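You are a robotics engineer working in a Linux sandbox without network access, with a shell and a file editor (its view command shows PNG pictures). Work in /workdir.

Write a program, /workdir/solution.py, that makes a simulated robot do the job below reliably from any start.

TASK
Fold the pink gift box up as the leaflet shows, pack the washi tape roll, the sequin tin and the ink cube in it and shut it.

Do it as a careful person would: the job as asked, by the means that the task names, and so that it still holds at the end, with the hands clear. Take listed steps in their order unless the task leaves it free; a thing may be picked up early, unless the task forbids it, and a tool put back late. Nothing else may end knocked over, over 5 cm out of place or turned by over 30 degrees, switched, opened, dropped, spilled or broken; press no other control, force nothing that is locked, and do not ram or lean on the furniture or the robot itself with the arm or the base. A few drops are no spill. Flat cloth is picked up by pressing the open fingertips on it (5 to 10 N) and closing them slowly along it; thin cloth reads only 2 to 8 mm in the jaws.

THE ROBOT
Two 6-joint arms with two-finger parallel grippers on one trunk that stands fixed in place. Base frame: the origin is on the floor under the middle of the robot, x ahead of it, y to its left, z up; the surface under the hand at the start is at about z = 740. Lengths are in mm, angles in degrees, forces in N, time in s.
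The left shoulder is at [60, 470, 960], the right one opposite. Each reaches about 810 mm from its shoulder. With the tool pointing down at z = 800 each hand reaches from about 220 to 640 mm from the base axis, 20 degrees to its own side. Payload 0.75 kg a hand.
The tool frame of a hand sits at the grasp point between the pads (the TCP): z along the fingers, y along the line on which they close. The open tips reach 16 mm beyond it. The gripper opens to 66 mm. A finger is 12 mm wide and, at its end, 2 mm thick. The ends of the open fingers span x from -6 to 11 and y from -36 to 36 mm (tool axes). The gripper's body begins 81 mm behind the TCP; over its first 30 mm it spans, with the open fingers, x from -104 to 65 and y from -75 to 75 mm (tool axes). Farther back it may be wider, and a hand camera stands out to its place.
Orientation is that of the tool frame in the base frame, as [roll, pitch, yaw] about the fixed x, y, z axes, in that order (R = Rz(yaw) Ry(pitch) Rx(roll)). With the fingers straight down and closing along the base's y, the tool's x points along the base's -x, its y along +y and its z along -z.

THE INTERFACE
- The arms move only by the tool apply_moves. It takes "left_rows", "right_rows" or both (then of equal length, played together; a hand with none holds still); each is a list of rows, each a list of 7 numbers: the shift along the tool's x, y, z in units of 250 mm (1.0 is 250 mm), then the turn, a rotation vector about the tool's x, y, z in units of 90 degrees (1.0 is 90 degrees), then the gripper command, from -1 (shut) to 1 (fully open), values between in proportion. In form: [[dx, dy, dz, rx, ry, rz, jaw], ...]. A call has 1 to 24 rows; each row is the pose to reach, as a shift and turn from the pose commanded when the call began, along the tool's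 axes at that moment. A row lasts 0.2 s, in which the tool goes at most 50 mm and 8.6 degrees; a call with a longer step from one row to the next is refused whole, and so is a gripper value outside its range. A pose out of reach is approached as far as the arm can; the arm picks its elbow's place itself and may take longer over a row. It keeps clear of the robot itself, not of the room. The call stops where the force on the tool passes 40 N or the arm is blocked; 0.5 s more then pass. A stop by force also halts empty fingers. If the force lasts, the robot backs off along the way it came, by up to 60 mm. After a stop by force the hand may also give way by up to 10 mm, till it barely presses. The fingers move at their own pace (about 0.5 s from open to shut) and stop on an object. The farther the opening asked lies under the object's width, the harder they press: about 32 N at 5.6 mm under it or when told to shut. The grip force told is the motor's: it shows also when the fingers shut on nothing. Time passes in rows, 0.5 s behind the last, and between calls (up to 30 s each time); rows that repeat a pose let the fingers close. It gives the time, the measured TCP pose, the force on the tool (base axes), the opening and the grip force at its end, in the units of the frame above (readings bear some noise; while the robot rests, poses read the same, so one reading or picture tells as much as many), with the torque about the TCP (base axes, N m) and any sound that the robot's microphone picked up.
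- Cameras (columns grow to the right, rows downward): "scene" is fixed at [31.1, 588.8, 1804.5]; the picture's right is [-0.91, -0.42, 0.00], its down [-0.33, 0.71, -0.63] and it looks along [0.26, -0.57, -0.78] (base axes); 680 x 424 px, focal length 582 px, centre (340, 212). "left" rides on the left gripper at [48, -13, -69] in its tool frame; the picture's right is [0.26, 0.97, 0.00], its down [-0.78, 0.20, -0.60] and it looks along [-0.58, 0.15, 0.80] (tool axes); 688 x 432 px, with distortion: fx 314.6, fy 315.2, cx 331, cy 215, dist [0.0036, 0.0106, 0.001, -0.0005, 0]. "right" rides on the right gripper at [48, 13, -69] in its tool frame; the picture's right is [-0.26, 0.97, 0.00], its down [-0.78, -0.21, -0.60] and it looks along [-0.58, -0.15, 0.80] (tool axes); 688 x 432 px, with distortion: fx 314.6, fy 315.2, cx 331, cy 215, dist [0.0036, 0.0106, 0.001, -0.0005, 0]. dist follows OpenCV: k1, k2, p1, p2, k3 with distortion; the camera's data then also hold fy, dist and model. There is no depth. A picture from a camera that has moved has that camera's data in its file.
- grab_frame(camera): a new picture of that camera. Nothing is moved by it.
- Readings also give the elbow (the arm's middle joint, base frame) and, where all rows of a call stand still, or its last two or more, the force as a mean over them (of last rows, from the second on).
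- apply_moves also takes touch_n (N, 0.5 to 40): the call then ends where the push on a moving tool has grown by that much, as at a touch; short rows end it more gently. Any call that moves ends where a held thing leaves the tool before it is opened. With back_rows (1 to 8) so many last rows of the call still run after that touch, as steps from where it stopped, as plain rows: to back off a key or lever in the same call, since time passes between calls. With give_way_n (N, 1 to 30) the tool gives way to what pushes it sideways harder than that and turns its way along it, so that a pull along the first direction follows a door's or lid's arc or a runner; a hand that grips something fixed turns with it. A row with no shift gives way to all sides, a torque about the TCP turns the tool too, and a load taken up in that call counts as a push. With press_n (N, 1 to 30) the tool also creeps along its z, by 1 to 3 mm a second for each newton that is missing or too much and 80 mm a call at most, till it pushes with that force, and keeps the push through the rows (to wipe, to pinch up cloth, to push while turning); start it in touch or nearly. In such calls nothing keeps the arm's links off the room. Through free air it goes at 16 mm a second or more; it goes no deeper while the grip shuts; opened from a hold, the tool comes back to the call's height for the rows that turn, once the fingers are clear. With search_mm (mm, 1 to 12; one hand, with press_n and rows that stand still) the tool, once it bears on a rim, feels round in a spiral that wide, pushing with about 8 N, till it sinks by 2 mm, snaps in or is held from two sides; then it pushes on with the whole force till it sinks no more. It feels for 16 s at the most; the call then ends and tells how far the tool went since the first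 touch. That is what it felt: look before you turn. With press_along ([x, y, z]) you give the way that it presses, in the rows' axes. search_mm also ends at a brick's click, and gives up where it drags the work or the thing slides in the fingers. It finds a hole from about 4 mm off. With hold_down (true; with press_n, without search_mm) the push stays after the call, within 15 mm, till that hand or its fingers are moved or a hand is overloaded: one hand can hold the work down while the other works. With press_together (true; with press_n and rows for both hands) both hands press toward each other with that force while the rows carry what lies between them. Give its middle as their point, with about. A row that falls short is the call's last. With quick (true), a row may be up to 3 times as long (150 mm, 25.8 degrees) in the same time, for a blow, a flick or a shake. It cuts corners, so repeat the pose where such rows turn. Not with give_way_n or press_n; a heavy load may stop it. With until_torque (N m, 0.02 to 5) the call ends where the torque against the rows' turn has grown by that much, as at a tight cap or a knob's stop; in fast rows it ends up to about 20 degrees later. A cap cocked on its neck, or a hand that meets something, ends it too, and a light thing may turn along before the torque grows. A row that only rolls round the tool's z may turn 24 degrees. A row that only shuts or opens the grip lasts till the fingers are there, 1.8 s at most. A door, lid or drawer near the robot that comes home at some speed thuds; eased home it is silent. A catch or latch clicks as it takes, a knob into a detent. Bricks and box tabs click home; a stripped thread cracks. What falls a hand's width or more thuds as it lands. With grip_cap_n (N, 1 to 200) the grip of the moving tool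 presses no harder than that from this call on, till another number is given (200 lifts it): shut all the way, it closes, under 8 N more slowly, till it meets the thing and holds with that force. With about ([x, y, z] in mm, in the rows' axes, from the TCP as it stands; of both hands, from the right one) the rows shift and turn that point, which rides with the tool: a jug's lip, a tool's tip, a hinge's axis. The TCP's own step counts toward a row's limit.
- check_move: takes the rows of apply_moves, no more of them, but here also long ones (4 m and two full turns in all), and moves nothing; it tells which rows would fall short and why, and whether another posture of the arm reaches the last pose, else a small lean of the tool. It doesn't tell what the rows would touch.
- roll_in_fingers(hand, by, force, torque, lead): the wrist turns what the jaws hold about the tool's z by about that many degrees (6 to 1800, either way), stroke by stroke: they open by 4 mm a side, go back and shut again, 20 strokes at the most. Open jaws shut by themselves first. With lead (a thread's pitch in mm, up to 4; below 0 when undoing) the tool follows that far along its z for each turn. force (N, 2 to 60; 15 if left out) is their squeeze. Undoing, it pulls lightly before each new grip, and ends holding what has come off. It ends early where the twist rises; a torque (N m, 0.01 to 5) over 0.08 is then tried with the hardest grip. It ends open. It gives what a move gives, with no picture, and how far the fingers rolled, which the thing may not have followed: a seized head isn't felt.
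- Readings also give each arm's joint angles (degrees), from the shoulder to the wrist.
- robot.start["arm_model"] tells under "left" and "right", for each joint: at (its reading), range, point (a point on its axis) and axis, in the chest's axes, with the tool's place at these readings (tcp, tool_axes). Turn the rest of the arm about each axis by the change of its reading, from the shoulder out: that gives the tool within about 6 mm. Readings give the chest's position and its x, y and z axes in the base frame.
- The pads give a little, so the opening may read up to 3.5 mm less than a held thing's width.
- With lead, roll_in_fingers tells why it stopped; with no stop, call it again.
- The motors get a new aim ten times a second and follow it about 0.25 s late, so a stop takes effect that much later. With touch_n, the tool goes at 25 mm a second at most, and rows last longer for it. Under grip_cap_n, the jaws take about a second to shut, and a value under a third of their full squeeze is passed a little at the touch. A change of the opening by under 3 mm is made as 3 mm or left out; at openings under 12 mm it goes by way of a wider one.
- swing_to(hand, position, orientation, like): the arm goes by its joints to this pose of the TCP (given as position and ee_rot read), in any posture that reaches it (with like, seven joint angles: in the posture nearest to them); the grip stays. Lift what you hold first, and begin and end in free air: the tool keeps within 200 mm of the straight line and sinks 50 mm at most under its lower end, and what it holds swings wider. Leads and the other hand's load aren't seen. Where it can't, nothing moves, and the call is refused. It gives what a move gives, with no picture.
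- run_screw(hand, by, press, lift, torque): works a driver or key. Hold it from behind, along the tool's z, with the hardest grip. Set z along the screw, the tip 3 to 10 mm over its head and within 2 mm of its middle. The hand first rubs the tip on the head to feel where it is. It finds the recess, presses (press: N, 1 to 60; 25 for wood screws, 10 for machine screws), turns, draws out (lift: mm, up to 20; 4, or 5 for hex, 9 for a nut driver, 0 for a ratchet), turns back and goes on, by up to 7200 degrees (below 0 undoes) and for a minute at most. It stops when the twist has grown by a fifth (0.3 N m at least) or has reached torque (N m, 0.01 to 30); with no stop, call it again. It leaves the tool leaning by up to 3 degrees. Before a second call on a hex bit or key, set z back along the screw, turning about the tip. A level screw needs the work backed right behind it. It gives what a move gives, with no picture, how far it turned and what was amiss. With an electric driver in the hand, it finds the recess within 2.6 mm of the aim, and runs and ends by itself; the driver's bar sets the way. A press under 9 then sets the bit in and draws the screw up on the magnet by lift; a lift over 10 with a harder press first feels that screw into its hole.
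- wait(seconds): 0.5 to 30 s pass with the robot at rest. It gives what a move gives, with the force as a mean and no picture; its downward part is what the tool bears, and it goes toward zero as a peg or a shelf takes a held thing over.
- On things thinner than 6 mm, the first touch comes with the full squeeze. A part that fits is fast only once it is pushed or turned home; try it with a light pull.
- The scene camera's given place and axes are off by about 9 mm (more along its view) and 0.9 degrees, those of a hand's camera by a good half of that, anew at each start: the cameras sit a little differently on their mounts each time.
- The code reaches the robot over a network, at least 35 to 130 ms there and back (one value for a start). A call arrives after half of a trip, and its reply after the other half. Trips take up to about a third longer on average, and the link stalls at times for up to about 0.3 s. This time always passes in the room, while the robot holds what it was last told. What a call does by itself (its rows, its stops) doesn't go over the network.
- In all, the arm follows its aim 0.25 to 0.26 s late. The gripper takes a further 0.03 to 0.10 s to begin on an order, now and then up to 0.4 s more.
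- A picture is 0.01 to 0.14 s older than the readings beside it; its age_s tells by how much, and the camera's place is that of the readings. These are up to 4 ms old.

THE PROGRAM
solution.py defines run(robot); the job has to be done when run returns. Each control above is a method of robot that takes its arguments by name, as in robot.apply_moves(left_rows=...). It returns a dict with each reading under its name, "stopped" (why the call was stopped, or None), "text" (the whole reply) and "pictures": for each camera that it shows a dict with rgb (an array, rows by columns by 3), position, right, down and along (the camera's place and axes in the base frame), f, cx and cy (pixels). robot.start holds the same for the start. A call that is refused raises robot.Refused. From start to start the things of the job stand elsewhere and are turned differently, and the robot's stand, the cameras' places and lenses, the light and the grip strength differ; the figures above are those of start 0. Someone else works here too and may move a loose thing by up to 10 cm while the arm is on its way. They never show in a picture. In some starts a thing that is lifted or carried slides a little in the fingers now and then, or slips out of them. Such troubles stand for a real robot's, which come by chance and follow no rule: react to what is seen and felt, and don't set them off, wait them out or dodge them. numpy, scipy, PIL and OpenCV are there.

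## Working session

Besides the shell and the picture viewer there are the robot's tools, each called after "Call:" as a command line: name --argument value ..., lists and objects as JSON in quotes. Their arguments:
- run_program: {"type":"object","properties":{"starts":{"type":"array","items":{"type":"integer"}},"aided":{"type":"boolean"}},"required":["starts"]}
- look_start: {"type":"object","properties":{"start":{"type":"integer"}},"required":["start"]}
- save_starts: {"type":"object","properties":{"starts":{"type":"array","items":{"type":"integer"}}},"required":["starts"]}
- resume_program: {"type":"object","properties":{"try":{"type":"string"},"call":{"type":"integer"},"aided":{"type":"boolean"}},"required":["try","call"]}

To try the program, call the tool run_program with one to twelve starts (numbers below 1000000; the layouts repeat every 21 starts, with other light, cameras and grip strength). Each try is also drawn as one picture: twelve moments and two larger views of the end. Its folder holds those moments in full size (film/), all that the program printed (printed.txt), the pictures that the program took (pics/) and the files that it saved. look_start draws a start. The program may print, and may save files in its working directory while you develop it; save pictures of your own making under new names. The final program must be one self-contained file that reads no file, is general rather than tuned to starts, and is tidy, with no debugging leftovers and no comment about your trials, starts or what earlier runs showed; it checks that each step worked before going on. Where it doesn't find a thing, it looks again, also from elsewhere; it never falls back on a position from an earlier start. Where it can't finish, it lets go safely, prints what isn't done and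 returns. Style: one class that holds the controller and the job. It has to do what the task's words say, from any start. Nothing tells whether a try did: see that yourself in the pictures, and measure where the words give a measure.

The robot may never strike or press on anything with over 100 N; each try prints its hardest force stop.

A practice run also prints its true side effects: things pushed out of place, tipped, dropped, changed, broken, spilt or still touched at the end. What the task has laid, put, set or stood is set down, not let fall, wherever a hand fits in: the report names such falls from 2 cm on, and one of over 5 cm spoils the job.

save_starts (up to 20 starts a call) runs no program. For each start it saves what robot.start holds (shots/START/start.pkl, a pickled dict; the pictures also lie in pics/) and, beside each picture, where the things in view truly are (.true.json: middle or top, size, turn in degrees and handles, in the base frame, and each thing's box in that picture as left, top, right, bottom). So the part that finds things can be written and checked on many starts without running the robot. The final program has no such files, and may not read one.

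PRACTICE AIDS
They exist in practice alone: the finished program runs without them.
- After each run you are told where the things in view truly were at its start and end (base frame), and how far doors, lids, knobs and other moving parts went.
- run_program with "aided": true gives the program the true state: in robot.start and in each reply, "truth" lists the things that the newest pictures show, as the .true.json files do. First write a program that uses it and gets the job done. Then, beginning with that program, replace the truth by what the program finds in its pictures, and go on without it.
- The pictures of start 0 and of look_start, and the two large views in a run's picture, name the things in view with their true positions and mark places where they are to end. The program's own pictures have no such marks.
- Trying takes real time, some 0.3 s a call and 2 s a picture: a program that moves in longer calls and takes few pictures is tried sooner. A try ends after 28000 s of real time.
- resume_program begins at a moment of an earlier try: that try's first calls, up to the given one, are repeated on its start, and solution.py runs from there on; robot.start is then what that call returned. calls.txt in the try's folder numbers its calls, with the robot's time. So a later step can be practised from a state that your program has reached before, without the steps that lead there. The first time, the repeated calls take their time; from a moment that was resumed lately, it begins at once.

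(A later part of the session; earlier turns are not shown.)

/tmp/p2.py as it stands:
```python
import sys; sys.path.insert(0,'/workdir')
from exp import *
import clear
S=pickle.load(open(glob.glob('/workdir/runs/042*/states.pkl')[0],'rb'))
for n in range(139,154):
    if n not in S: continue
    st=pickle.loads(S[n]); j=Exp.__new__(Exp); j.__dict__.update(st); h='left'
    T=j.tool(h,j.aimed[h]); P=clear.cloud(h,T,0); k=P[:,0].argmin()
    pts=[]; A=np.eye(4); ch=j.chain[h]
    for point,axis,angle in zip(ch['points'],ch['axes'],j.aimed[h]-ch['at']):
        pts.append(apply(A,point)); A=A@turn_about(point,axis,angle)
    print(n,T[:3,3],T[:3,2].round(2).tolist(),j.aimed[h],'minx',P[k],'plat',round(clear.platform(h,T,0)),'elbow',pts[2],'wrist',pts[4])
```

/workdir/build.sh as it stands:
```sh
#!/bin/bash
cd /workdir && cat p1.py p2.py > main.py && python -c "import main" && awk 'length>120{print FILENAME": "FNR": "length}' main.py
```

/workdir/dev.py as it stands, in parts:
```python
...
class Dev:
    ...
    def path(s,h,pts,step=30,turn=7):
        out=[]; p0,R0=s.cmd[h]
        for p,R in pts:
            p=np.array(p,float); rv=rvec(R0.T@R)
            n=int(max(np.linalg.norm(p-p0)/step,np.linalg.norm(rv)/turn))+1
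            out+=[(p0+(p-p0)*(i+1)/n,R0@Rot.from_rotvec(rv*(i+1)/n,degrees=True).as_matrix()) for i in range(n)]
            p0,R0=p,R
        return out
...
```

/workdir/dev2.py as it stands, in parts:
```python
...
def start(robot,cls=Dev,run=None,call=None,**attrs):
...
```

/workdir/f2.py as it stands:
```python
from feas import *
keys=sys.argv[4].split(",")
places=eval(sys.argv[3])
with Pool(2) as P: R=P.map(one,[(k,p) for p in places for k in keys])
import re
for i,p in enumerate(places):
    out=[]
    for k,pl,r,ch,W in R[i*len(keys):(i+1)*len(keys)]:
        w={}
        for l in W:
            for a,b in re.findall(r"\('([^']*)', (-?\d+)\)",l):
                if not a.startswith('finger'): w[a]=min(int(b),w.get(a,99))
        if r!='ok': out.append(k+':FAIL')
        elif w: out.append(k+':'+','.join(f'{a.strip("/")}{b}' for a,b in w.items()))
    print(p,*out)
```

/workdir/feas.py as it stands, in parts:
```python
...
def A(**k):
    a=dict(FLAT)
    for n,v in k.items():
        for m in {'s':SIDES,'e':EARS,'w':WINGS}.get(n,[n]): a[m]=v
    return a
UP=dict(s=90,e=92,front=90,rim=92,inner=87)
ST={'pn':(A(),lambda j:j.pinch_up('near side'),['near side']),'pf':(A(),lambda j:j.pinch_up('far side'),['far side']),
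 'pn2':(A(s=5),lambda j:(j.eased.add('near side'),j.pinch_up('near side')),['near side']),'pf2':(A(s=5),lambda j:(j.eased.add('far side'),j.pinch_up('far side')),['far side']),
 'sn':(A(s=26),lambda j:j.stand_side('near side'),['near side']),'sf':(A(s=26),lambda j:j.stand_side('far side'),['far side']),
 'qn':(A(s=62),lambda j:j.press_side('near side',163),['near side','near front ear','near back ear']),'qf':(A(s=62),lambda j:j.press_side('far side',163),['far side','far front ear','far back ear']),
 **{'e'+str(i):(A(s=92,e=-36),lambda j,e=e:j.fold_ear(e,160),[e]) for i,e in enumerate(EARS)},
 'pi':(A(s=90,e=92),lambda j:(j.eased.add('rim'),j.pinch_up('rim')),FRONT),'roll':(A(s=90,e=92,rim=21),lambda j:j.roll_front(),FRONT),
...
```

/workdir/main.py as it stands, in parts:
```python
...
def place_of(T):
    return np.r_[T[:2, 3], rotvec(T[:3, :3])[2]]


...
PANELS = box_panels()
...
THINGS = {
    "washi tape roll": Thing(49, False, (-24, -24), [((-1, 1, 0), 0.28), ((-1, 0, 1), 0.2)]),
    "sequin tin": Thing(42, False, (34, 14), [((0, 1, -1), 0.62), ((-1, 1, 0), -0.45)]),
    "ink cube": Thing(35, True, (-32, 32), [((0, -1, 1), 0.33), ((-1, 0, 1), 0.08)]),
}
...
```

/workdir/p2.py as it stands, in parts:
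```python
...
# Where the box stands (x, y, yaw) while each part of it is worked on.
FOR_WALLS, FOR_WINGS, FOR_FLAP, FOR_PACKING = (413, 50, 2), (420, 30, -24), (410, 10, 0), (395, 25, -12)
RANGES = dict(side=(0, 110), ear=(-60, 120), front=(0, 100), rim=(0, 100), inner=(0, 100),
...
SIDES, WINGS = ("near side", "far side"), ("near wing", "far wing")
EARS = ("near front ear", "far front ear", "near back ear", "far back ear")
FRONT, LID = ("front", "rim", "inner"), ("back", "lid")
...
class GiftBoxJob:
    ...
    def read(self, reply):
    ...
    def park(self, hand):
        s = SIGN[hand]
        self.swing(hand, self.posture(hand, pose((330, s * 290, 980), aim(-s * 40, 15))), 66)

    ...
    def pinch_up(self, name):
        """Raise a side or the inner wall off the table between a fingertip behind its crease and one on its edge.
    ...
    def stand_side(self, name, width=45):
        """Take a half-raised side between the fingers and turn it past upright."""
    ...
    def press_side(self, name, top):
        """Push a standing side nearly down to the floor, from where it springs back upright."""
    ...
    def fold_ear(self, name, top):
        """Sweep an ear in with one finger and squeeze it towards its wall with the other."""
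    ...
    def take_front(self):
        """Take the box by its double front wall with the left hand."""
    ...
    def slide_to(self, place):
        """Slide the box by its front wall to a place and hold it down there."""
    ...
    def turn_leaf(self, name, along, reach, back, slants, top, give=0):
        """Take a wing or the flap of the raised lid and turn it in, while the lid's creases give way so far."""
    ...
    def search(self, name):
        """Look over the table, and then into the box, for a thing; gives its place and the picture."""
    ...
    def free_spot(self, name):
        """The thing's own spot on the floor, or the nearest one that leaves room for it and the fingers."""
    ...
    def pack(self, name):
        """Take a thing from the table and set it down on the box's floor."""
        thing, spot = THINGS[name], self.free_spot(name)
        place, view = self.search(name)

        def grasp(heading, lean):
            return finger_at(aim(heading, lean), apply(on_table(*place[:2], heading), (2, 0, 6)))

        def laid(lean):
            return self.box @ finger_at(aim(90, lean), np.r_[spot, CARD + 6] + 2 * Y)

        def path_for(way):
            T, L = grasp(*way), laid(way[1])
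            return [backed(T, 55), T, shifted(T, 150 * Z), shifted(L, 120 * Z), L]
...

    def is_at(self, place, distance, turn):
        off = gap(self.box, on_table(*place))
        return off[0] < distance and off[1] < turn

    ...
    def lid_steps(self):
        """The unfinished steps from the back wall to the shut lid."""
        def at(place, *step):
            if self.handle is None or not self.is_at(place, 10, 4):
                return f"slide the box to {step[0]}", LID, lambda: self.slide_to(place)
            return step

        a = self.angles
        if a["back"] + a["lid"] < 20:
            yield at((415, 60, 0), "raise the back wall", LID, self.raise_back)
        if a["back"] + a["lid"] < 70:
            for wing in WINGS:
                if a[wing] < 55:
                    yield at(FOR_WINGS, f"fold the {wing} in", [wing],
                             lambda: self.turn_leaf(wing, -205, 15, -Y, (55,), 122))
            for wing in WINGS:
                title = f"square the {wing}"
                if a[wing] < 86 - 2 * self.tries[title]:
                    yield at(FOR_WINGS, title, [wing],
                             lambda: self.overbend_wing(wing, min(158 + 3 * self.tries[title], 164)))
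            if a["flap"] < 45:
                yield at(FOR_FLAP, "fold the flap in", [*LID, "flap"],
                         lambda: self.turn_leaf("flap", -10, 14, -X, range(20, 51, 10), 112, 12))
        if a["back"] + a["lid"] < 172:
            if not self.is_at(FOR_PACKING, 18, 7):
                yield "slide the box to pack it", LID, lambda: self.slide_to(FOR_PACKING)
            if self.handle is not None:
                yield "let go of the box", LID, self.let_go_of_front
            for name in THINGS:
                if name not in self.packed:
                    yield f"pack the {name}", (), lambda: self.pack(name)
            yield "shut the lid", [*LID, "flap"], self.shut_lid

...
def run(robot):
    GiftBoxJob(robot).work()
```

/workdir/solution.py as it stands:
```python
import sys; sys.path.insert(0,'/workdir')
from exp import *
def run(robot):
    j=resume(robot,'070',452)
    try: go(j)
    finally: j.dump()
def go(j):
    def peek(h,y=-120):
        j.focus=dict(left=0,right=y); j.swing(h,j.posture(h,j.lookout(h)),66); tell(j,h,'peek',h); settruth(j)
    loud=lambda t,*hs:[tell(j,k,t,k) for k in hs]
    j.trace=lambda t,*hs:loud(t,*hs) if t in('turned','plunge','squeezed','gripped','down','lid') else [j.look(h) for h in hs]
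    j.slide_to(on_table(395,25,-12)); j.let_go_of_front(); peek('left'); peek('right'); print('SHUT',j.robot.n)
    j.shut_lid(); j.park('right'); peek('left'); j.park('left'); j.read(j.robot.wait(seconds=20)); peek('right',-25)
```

```bash
cd /workdir && grep -rhi "body" runs/*/printed.txt runs/*/calls.txt | cut -c1-400 | sort | uniq | head -8; grep -n "reach\|body\|short" core.py | head; head -c 1500 runs/075*/calls.txt
```

```text
STOP 140 None ["left hand out of reach, approached as far as the arm can: row 10 (row 10: the arm would meet the robot's body; short by 10.0 mm and 0.0 degrees)"]
STOP 141 None ["left hand out of reach, approached as far as the arm can: row 1 (row 1: the arm would meet the robot's body; short by 14.0 mm and 0.0 degrees)"]
STOP 142 None ["left hand out of reach, approached as far as the arm can: row 1 (row 1: the arm would meet the robot's body; short by 14.0 mm and 0.0 degrees)"]
STOP 143 None ["left hand out of reach, approached as far as the arm can: row 1 (row 1: the arm would meet the robot's body; short by 14.0 mm and 0.0 degrees)"]
STOP 144 None ["left hand out of reach, approached as far as the arm can: row 1 (row 1: the arm would meet the robot's body; short by 14.0 mm and 0.0 degrees)"]
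STOP 145 None ["left hand out of reach, approached as far as the arm can: row 1 (row 1: the arm would meet the robot's body; short by 16.0 mm and 0.0 degrees)"]
STOP 146 None ["left hand out of reach, approached as far as the arm can: row 1 (row 1: the arm would meet the robot's body; short by 16.0 mm and 1.0 degrees)"]
STOP 147 None ["left hand out of reach, approached as far as the arm can: row 1 (row 1: the arm would meet the robot's body; short by 16.0 mm and 1.0 degrees)"]
74:        body = hand_spheres(hand, 0)[12:]
75:        room = min((room_distance(apply(T, body[:, :3])) - body[:, 3]).min() for T in path)
100:            raise Failed(f"the {hand} hand cannot reach {path_for(choices[0])[0][:3, 3].round()}")
130:                    raise Failed(f"the {hand} hand cannot reach {goal[:3, 3].round()}")
165:            stopped = self.reply["stopped"] or "out of reach" in self.reply["text"]
180:            raise Failed(self.reply["stopped"] or "a pose was out of reach")
283:        for reach in (40, 25, 12, 6, 3):
287:            found, rise = step_edges(-np.minimum(grey, 0.7), pixels, normals, reach)
295:                errors(shifted(MOUNT[hand], s)), reach / 4), s / 10], shift).x
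335:        for reach in (20, 12, 8, 4):
1 2.7 s apply_moves
2 5.5 s apply_moves
3 5.6 s grab_frame
4 9.2 s apply_moves
5 9.3 s grab_frame
6 14.9 s apply_moves
7 16.1 s apply_moves
8 16.1 s grab_frame
9 20.4 s apply_moves
10 20.5 s grab_frame
11 22.9 s apply_moves
12 23.0 s grab_frame
13 26.1 s apply_moves
14 28.2 s apply_moves
15 28.3 s grab_frame
16 32.0 s apply_moves
17 32.1 s grab_frame
18 37.5 s apply_moves
19 38.7 s apply_moves
20 38.8 s grab_frame
21 43.0 s apply_moves
22 43.1 s grab_frame
23 45.6 s apply_moves
24 45.6 s grab_frame
25 57.0 s apply_moves
26 59.5 s apply_moves
27 59.6 s grab_frame
28 59.7 s grab_frame
29 62.6 s apply_moves
30 64.0 s apply_moves
31 66.8 s apply_moves
32 69.4 s apply_moves
33 71.5 s apply_moves
34 71.6 s grab_frame
35 71.7 s grab_frame
36 73.9 s apply_moves
37 75.3 s apply_moves
38 77.4 s apply_moves
39 80.0 s apply_moves
40 82.1 s apply_moves
41 82.2 s grab_frame
42 82.3 s grab_frame
43 85.4 s apply_moves
44 86.6 s apply_moves
45 87.7 s apply_moves
46 88.7 s apply_moves
47 89.7 s apply_moves
48 91.6 s apply_moves
49 91.7 s grab_frame
50 93.0 s apply_moves
51 93.1 s grab_frame
52 96.6 s apply_moves
53 96.7 s grab_frame
54 101.3 s wait
55 103.2 s apply_moves
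56 105.8 s apply_moves
57 107.7 s apply_moves
58 107.8 s grab_frame
59 110.2 s apply_moves
60 111.2 s apply_moves
61 112.2 s apply_moves
62 113.2 s apply_moves
63 114.2 s apply_moves
64 116.2 s apply_moves
65 116.3 s grab_frame
66 117.6 s apply_moves
67 117.7 s grab_frame
68 121.3 s apply_moves
69 121.4 s grab_frame
70 124.8 s
```

```bash
cd /workdir && python - <<'EOF'
s=open('p2.py').read()
old=s[s.index('    def is_at(self'):s.index('        if a["back"] + a["lid"] < 20:')]
new='''    def is_at(self, place, *within):
        return (np.abs(place_of(self.box) - place) < within).all()

    def wall_steps(self):
        """The unfinished steps up to the locked front wall, as (title, creases it may move, action)."""
        def placed_for(title, *step):
            move = f"move the box to {title}"
            if self.is_at(FOR_WALLS, 11, 15, 5) or self.tries[move] > self.tries[title] + 1:
                return title, *step
            return move, (), self.bring

        a = self.angles
        if not any(a[ear] > 45 for ear in EARS):
            for side in SIDES:
                if a[side] < 19:
                    yield placed_for(f"lift the {side}", [side], lambda: self.pinch_up(side))
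            for side in reversed(SIDES):
                if a[side] < 48:
                    yield placed_for(f"stand the {side} up", [side], lambda: self.stand_side(side))
            for side in reversed(SIDES):
                title = f"square the {side}"
                if a[side] < 87 - self.tries[title]:
                    yield placed_for(title, [side] + [ear for ear in EARS if PANELS[ear][0] == side],
                                     lambda: self.press_side(side, min(160 + 3 * self.tries[title], 166)))
        for ear in EARS:
            title = f"fold the {ear} in"
            if a[ear] < 86 - 2 * self.tries[title] and a["front"] < 10:
                yield placed_for(title, [ear], lambda: self.fold_ear(ear, min(157 + 3 * self.tries[title], 163)))
        if a["front"] < 10 and a["rim"] + a["inner"] < 17:
            yield placed_for("lift the inner wall", ["rim"], lambda: self.pinch_up("rim"))
        if a["front"] < 80 or a["rim"] + a["inner"] < 150:
            yield placed_for("roll the front wall over", FRONT, self.roll_front)
        yield "seat the tabs", FRONT, self.press_front_home

    def lid_steps(self):
        """The unfinished steps from the back wall to the shut lid."""
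        def at(place, title, *step):
            if self.handle is None or not self.is_at(place, 10, 10, 4):
                return f"slide the box to {title}", LID, lambda: self.slide_to(place)
            return title, *step

        a = self.angles
'''
s=s.replace(old,new)
s=s.replace("self.is_at(FOR_PACKING, 18, 7)","self.is_at(FOR_PACKING, 15, 15, 7)")
s=s.replace("= (413, 50, 2), (420","= (417, 48, 5), (420")
open('p2.py','w').write(s)
EOF
./build.sh; time python dry2.py 3 0 -v
```

```text
-- move the box to lift the near side [416.  35.  -1.]
-- lift the near side [417.  48.   5.]
-- lift the near side [417.  48.   5.]
-- lift the far side [417.  48.   5.]
-- lift the far side [417.  48.   5.]
-- stand the far side up [417.  48.   5.]
-- stand the near side up [417.  48.   5.]
! stand the near side up | swing:877<stand_side:1137 l [('body/', 9)]
-- square the far side [417.  48.   5.]
-- square the near side [417.  48.   5.]
-- fold the near front ear in [417.  48.   5.]
! fold the near front ear in | swing:877<fold_ear:1197 l [('finger/near front ear', 0)]
-- fold the far front ear in [417.  48.   5.]
-- fold the near back ear in [417.  48.   5.]
-- fold the far back ear in [417.  48.   5.]
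! fold the far back ear in | swing:877<fold_ear:1197 r [('finger/far back ear', 0)]
-- lift the inner wall [417.  48.   5.]
-- lift the inner wall [417.  48.   5.]
-- roll the front wall over [417.  48.   5.]
-- slide the box to raise the back wall [417.  48.   5.]
-- raise the back wall [415.  60.   0.]
-- slide the box to fold the near wing in [410.   0.   0.]
-- fold the near wing in [420.  30. -24.]
-- fold the far wing in [420.  30. -24.]
-- square the near wing [420.  30. -24.]
-- square the far wing [420.  30. -24.]
-- slide the box to fold the flap in [420.  30. -24.]
-- fold the flap in [410.  10.   0.]
! fold the flap in | turn_leaf:1364 r [('cam/near wing', 0), ('rail/near wing', 0)]
! fold the flap in | turn_leaf:1367 r [('rail/near wing', 0), ('cam/near wing', 0)]
-- slide the box to pack it [410.  10.   0.]
-- let go of the box [395.  25. -12.]
-- pack the washi tape roll [395.  25. -12.]
! pack the washi tape roll | swing:875<pack:1465 r [('hand/hand', 7)]
! pack the washi tape roll | swing:875<look_at:924 r [('hand/hand', 3)]
-- pack the sequin tin [395.  25. -12.]
! pack the sequin tin | swing:875<pack:1465 r [('hand/hand', 18)]
! pack the sequin tin | swing:875<look_at:924 r [('hand/hand', 3)]
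-- pack the ink cube [395.  25. -12.]
! pack the ink cube | swing:875<pack:1465 r [('hand/hand', 3)]
! pack the ink cube | settle:824<pack:1466 r [('hand/hand', 15)]
! pack the ink cube | pack:1469 r [('hand/hand', 15)]
! pack the ink cube | pack:1471 r [('hand/hand', 15)]
! pack the ink cube | swing:875<look_at:924 r [('hand/hand', 3)]
-- shut the lid [395.  25. -12.]
The box is folded, packed and shut.
dry ok 916 s 347 calls
real	0m35.194s
user	0m35.151s
sys	0m0.132s
```

```bash
cd /workdir && python - <<'EOF'
s=open('p2.py').read()
s=s.replace('''        thing, spot = THINGS[name], self.free_spot(name)
        place, view = self.search(name)
''','''        thing, spot = THINGS[name], self.free_spot(name)
        self.park("left")
        place, view = self.search(name)
''')
open('p2.py','w').write(s)
EOF
./build.sh; cat > f4.py <<'EOF'
from feas import *
for s in (0,10,20,30,40): ST[f'fl{s}']=(A(**UP,back=44,lid=8,w=92),lambda j,s=s:(j.take_front(),j.turn_leaf('flap',-10,14,-X,(s,),112,12)),FRONT+LID+('flap',))
run([f'fl{s}' for s in (0,10,20,30)],[(410,10,0),(410,0,-10),(420,30,-24),(400,10,-12),(410,0,10)])
EOF
python f4.py 3 0; grep -n "turn_leaf\|overbend\|slide_to" runs/07[05]*/*.py solution.py 2>/dev/null | head; grep -h "slant" runs/07[05]*/printed.txt
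```

```text
fl0 (410, 10, 0) ok  turn_leaf:1364 r [('cam/near wing', 2)]  turn_leaf:1367 r [('cam/near wing', 2)]
fl0 (410, 0, -10) ok  turn_leaf:1364 r [('cam/near wing', 2)]  turn_leaf:1367 r [('cam/near wing', 2)]
fl0 (420, 30, -24) ok  turn_leaf:1364 r [('cam/near wing', 2)]  turn_leaf:1367 r [('cam/near wing', 2)]
fl0 (400, 10, -12) ok  turn_leaf:1364 r [('cam/near wing', 2)]  turn_leaf:1367 r [('cam/near wing', 2)]
fl0 (410, 0, 10) ok  turn_leaf:1364 r [('cam/near wing', 2)]  turn_leaf:1367 r [('cam/near wing', 2)]
fl10 (410, 10, 0) ok  turn_leaf:1364 r [('cam/near wing', 0)]  turn_leaf:1367 r [('cam/near wing', 0)]
fl10 (410, 0, -10) ok  turn_leaf:1364 r [('cam/near wing', 0)]  turn_leaf:1367 r [('cam/near wing', 0)]
fl10 (420, 30, -24) ok  turn_leaf:1364 r [('cam/near wing', 0)]  turn_leaf:1367 r [('cam/near wing', 0)]
fl10 (400, 10, -12) ok  turn_leaf:1364 r [('cam/near wing', 0)]  turn_leaf:1367 r [('cam/near wing', 0)]
fl10 (410, 0, 10) ok  turn_leaf:1364 r [('cam/near wing', 0)]  turn_leaf:1367 r [('cam/near wing', 0)]
fl20 (410, 10, 0) ok  turn_leaf:1364 r [('cam/near wing', 0), ('rail/near wing', 1)]  turn_leaf:1367 r [('cam/near wing', 0), ('rail/near wing', 1)]
fl20 (410, 0, -10) ok  turn_leaf:1364 r [('cam/near wing', 0), ('rail/near wing', 1)]  turn_leaf:1367 r [('cam/near wing', 0), ('rail/near wing', 1)]
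fl20 (420, 30, -24) ok  turn_leaf:1364 r [('cam/near wing', 0), ('rail/near wing', 1)]  turn_leaf:1367 r [('cam/near wing', 0), ('rail/near wing', 1)]
fl20 (400, 10, -12) ok  turn_leaf:1364 r [('cam/near wing', 0), ('rail/near wing', 1)]  turn_leaf:1367 r [('cam/near wing', 0), ('rail/near wing', 1)]
fl20 (410, 0, 10) ok  turn_leaf:1364 r [('cam/near wing', 0), ('rail/near wing', 1)]  turn_leaf:1367 r [('cam/near wing', 0), ('rail/near wing', 1)]
fl30 (410, 10, 0) ok  turn_leaf:1364 r [('cam/near wing', 1), ('rail/near wing', 1)]  turn_leaf:1367 r [('cam/near wing', 1), ('rail/near wing', 1)]
fl30 (410, 0, -10) FAIL the right hand cannot reach [ 327. -224.  941.]
fl30 (420, 30, -24) ok  turn_leaf:1364 r [('cam/near wing', 1), ('rail/near wing', 1)]  turn_leaf:1367 r [('cam/near wing', 1), ('rail/near wing', 1)]
fl30 (400, 10, -12) FAIL the right hand cannot reach [ 309. -211.  941.]
fl30 (410, 0, 10) ok  turn_leaf:1364 r [('cam/near wing', 1), ('rail/near wing', 1)]  turn_leaf:1367 r [('cam/near wing', 1), ('rail/near wing', 1)]
runs/070_start3/solution.py:12:    j.slide_to(on_table(420,30,-24)); peek('right')
runs/070_start3/solution.py:13:    j.overbend('far wing',-205,37,-Y,(68,),158); peek('right')
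runs/070_start3/solution.py:14:    j.overbend('near wing',-205,37,-Y,(68,),158); peek('right')
runs/070_start3/solution.py:15:    j.slide_to(on_table(410,10,0)); peek('right')
runs/070_start3/solution.py:16:    j.turn_leaf('flap',-10,14,-X,range(10,51,10),112,(12,12)); peek('right')
runs/070_start3/solution.py:17:    j.overbend('flap',0,35,-X,(0,10,20,30,40),165); peek('right')
runs/075_start3/solution.py:12:    j.slide_to(on_table(395,25,-12)); j.let_go_of_front(); peek('left'); peek('right'); print('SHUT',j.robot.n)
solution.py:12:    j.slide_to(on_table(395,25,-12)); j.let_go_of_front(); peek('left'); peek('right'); print('SHUT',j.robot.n)
```

```bash
cd /workdir && sed -i 's/range(20, 51, 10), 112, 12/range(10, 41, 10), 112, 12/' p2.py && ./build.sh && cp solution.py old_solution_075.py && cat > solution.py <<'EOF'
import sys; sys.path.insert(0,'/workdir')
from dev2 import *
def run(robot): start(robot)
EOF
```

```text
(no output)
```

Call:
run_program --starts '[3]' --aided true

```text
start 3: the program crashed; ended at 1313 s after 614 calls; force stops 3, the hardest at 45 N; side effects: none; picture: runs/076_start3/film.png
truly, at the start (base frame, mm): pink gift box middle [416.0, 35.0, 741.0], turned 179.0 degrees; washi tape roll middle [380.0, -333.0, 750.0], turned -89.0 degrees; pink gift box inside top [416.0, 33.0, 743.0], turned 179.0 degrees; sequin tin middle [453.0, -317.0, 750.0], turned -84.0 degrees; ink cube middle [537.0, -336.0, 750.0], turned -82.0 degrees; pink gift box right side middle [312.0, 37.0, 741.0], turned to 0.0 degrees (shut 90.0, open 0.0); price board middle [409.0, -487.0, 777.0], turned -90.0 degrees; ball nut middle [329.0, -455.0, 752.0], turned -90.0 degrees; pink gift box right front ear middle [314.0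, 134.0, 741.0], turned to -0.0 degrees (shut 90.0, open 0.0); pink gift box lid flap middle [411.0, -233.0, 741.0], turned to 0.0 degrees (shut 90.0, open 0.0); pink gift box front wall middle [418.0, 129.0, 741.0], turned to -0.0 degrees (shut 90.0, open 0.0); pink gift box right back ear middle [310.0, -57.0, 741.0], turned to 0.0 degrees (shut 90.0, open 0.0); header sign middle [489.0, -487.0, 779.0], turned -90.0 degrees; pink gift box wall top middle [419.0, 155.0, 741.0], turned to -0.0 degrees (shut 90.0, open 0.0); pink gift box back wall middle [414.0, -59.0, 741.0], turned to -0.0 degrees (shut 90.0, open 0.0); stand post middle [574.0, -452.0, 835.0], turned -90.0 degrees
truly, at the end (base frame, mm): pink gift box middle [403.0, 43.0, 742.0], turned -173.0 degrees; washi tape roll middle [380.0, -333.0, 750.0], turned -89.0 degrees; pink gift box inside top [403.0, 42.0, 743.0], turned -173.0 degrees; sequin tin middle [453.0, -317.0, 750.0], turned -84.0 degrees; ink cube middle [537.0, -336.0, 750.0], turned -82.0 degrees; pink gift box inner wall middle [390.0, 152.0, 776.0], turned to 76.8 degrees (shut 90.0, open 0.0); pink gift box right back ear middle [355.0, -30.0, 764.0], turned to 92.0 degrees (shut 90.0, open 0.0); pink gift box wall top middle [389.0, 161.0, 754.0], turned to 29.3 degrees (shut 90.0, open 0.0); pink gift box left front ear middle [447.0, 116.0, 764.0], turned to 92.4 degrees (shut 90.0, open 0.0); pink gift box front wall middle [392.0, 136.0, 747.0], turned to 13.0 degrees (shut 90.0, open 0.0); pink gift box right front ear middle [342.0, 105.0, 764.0], turned to 89.9 degrees (shut 90.0, open 0.0); pink gift box back wall middle [414.0, -50.0, 742.0], turned to 0.0 degrees (shut 90.0, open 0.0); pink gift box right lid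 wing middle [331.0, -153.0, 742.0], turned to 0.3 degrees (shut 90.0, open 0.0); pink gift box right side middle [322.0, 34.0, 764.0], turned to 90.1 degrees (shut 90.0, open 0.0); pink gift box lid middle [424.0, -139.0, 742.0], turned to -0.0 degrees (shut 90.0, open 0.0); pink gift box left back ear middle [466.0, -16.0, 763.0], turned to 94.1 degrees (shut 90.0, open 0.0)
truly, parts that move: pink gift box right side turns from 90 (shut) to 0 (open) degrees: 0 at the start, 0 to 160.3 on the way, 90.1 at the end; pink gift box right front ear turns from 90 (shut) to 0 (open) degrees: -0 at the start, -68.3 to 160 on the way, 89.9 at the end; pink gift box lid flap turns from 90 (shut) to 0 (open) degrees: 0 at the start, 0 to 0.2 on the way, 0.2 at the end; pink gift box front wall turns from 90 (shut) to 0 (open) degrees: -0 at the start, -0.7 to 90.7 on the way, 13 at the end; pink gift box right back ear turns from 90 (shut) to 0 (open) degrees: 0 at the start, -76.7 to 157.8 on the way, 92 at the end; pink gift box wall top turns from 90 (shut) to 0 (open) degrees: -0 at the start, -0 to 60 on the way, 29.3 at the end; pink gift box back wall turns from 90 (shut) to 0 (open) degrees: -0 at the start, -0.2 to 1.5 on the way, 0 at the end; pink gift box right lid wing turns from 90 (shut) to 0 (open) degrees: 0 at the start, 0 to 0.5 on the way, 0.3 at the end
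right hand): the force on the tool passed its limit at 40 N (the readings are from after the stop); the commanded pose is now the measured one.
  at #360 <lambda> ['<lambda>:1575', 'fold_ear:1201', 'move:68']
#366 t790 fold the far back ear in (from 348): [424  44   4]  fS85(85) fBE2(2)
#387 t832 fold the far back ear in (from 366): [424  43   3]  fBE94(95)
#406 t870 lift the inner wall (from 387): [426  29   3]  RIM7(6) IN2(5)
#417 t898 move the box to lift the inner wall (from 406): [416  47   5] 
#436 t936 lift the inner wall (from 417): [418  35   4]  RIM18(6) IN5(20) fFE89(88) nFE86(86)
#466 t995 roll the front wall over (from 436): [412  38   5]  FW53(52) RIM19(25) IN64(59) nFE90(90)
#495 t1052 roll the front wall over (from 466): [410  39   6]  FW17(14) RIM31(32) IN81(80)
#518 t1103 roll the front wall over (from 495): [410  40   6]  FW14(14) RIM25(28) IN78(75)
#545 t1158 roll the front wall over (from 518): [409  39   6]  FW14(13) RIM25(29) IN80(76)
#566 t1208 roll the front wall over (from 545): [409  39   6]  FW13(13) RIM27(29) IN79(77)
#587 t1258 roll the front wall over (from 566): [410  40   6]  FW15(13) RIM20(28) IN81(74)
#614 t1313 roll the front wall over (from 587): [409  40   6]  FW14(13) RIM26(29) IN79(77)
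Not done: roll the front wall over, and the steps after it (it did not work in seven tries).
real 1942s cpu 72s
Traceback (most recent call last):
  File "/workdir/main.py", line 1642, in work
    raise Failed("it did not work in seven tries")
main.Failed: it did not work in seven tries

During handling of the above exception, another exception occurred:

Traceback (most recent call last):
  File "solution.py", line 3, in run
    def run(robot): start(robot)
                    ~~~~~^^^^^^^
  File "/workdir/dev2.py", line 81, in start
    try: j.work()
         ~~~~~~^^
  File "/workdir/main.py", line 1647, in work
    self.back_off()
    ~~~~~~~~~~~~~^^
  File "/workdir/dev2.py", line 60, in back_off
    print(f'  at #{s.robot.n}',traceback.extract_tb(sys.exc_info()[2])[1].name if sys.exc_info()[2] else '',[f'{f.name}:{f.lineno}' for f in traceback.extract_tb(sys.exc_info()[2])[1:4]] if sys.exc_info()[2] else '')
                               ~~~~~~~~~~~~~~~~~~~~~~~~~~~~~~~~~~~~~~~^^^
IndexError: list index out of range
```

```bash
cd /workdir && cut -c1-220 runs/076_start3/printed.txt | head -70; ls runs/076_start3/pics | wc -l; nproc
```

```text
#24 cal True [422.2  30.6  -1.6] gauge [ 6.2 -4.4 -0.6] offs [ 0.4  0.4 -0.5  0.2 -2.   0.7] [ 0.2 -0.1  0.1 -1.9 -0.7 -0.3] 6s
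#41 t90 move the box to lift the near side (from 28): [414  49   5] 
#55 t116 lift the near side (from 41): [418  47   4]  nS8(6)
#75 t152 lift the near side (from 55): [425  46   3]  nS26(25)
#93 t184 lift the far side (from 75): [417  46   5]  fS7(6)
#109 t218 lift the far side (from 93): [406  47   6]  fS18(18)
#120 t246 move the box to lift the far side (from 109): [416  46   6] 
#139 t283 lift the far side (from 120): [405  47   8]  fS30(29)
#152 t316 move the box to stand the far side up (from 139): [414  46   5] 
#161 t337 stand the far side up (from 152): [409  47   5]  fS59(59)
#170 t356 stand the near side up (from 161): [410  46   7]  nS66(66)
#200 t413 square the far side (from 170): [414  45   5]  fS78(78) fFE-23(-23) fBE-25(-25)
Trying to square the far side: stopped in row 2 (left hand): the force on the tool passed its limit at 45 N (the readings are from after the stop); the commanded pose is now the measured one.
  at #213 <lambda> ['<lambda>:1571', 'press_side:1160', 'settle:824']
#219 t452 square the far side (from 200): [397  61   9]  fS94(94) fFE-37(-37) fBE-41(-41)
#231 t484 move the box to square the near side (from 219): [414  42   7] 
#252 t530 square the near side (from 231): [416  41   5]  nS81(82) nFE-30(-30) nBE-30(-31)
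Trying to square the near side: stopped in row 2 (left hand): the force on the tool passed its limit at 40 N (the readings are from after the stop); the commanded pose is now the measured one.
  at #264 <lambda> ['<lambda>:1571', 'press_side:1160', 'settle:824']
#270 t568 square the near side (from 252): [438  57  -2]  nS92(92) nFE-37(-36) nBE-40(-40)
#283 t602 move the box to fold the near front ear in (from 270): [431  52   1] 
#296 t634 move the box to fold the near front ear in (from 283): [424  49   3] 
#314 t676 fold the near front ear in (from 296): [423  48   3]  nS87(87) nFE91(90)
#332 t717 fold the far front ear in (from 314): [422  47   4]  fFE93(93)
#348 t756 fold the near back ear in (from 332): [424  46   4]  nBE93(93)
Trying to fold the far back ear in: stopped in row 4 (right hand): the force on the tool passed its limit at 40 N (the readings are from after the stop); the commanded pose is now the measured one.
  at #360 <lambda> ['<lambda>:1575', 'fold_ear:1201', 'move:68']
#366 t790 fold the far back ear in (from 348): [424  44   4]  fS85(85) fBE2(2)
#387 t832 fold the far back ear in (from 366): [424  43   3]  fBE94(95)
#406 t870 lift the inner wall (from 387): [426  29   3]  RIM7(6) IN2(5)
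#417 t898 move the box to lift the inner wall (from 406): [416  47   5] 
#436 t936 lift the inner wall (from 417): [418  35   4]  RIM18(6) IN5(20) fFE89(88) nFE86(86)
#466 t995 roll the front wall over (from 436): [412  38   5]  FW53(52) RIM19(25) IN64(59) nFE90(90)
#495 t1052 roll the front wall over (from 466): [410  39   6]  FW17(14) RIM31(32) IN81(80)
#518 t1103 roll the front wall over (from 495): [410  40   6]  FW14(14) RIM25(28) IN78(75)
#545 t1158 roll the front wall over (from 518): [409  39   6]  FW14(13) RIM25(29) IN80(76)
#566 t1208 roll the front wall over (from 545): [409  39   6]  FW13(13) RIM27(29) IN79(77)
#587 t1258 roll the front wall over (from 566): [410  40   6]  FW15(13) RIM20(28) IN81(74)
#614 t1313 roll the front wall over (from 587): [409  40   6]  FW14(13) RIM26(29) IN79(77)
Not done: roll the front wall over, and the steps after it (it did not work in seven tries).
real 1942s cpu 72s
Traceback (most recent call last):
  File "/workdir/main.py", line 1642, in work
    raise Failed("it did not work in seven tries")
main.Failed: it did not work in seven tries

During handling of the above exception, another exception occurred:

Traceback (most recent call last):
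  File "solution.py", line 3, in run
    def run(robot): start(robot)
                    ~~~~~^^^^^^^
  File "/workdir/dev2.py", line 81, in start
    try: j.work()
         ~~~~~~^^
  File "/workdir/main.py", line 1647, in work
    self.back_off()
    ~~~~~~~~~~~~~^^
  File "/workdir/dev2.py", line 60, in back_off
    print(f'  at #{s.robot.n}',traceback.extract_tb(sys.exc_info()[2])[1].name if sys.exc_info()[2] else '',[f'{f.name}:{f.lineno}' for f in traceback.extract_tb(sys.exc_info()[2])[1:4]] if sys.exc_info()[2] else '')
                               ~~~~~~~~~~~~~~~~~~~~~~~~~~~~~~~~~~~~~~~^^^
IndexError: list index out of range
204
2
```

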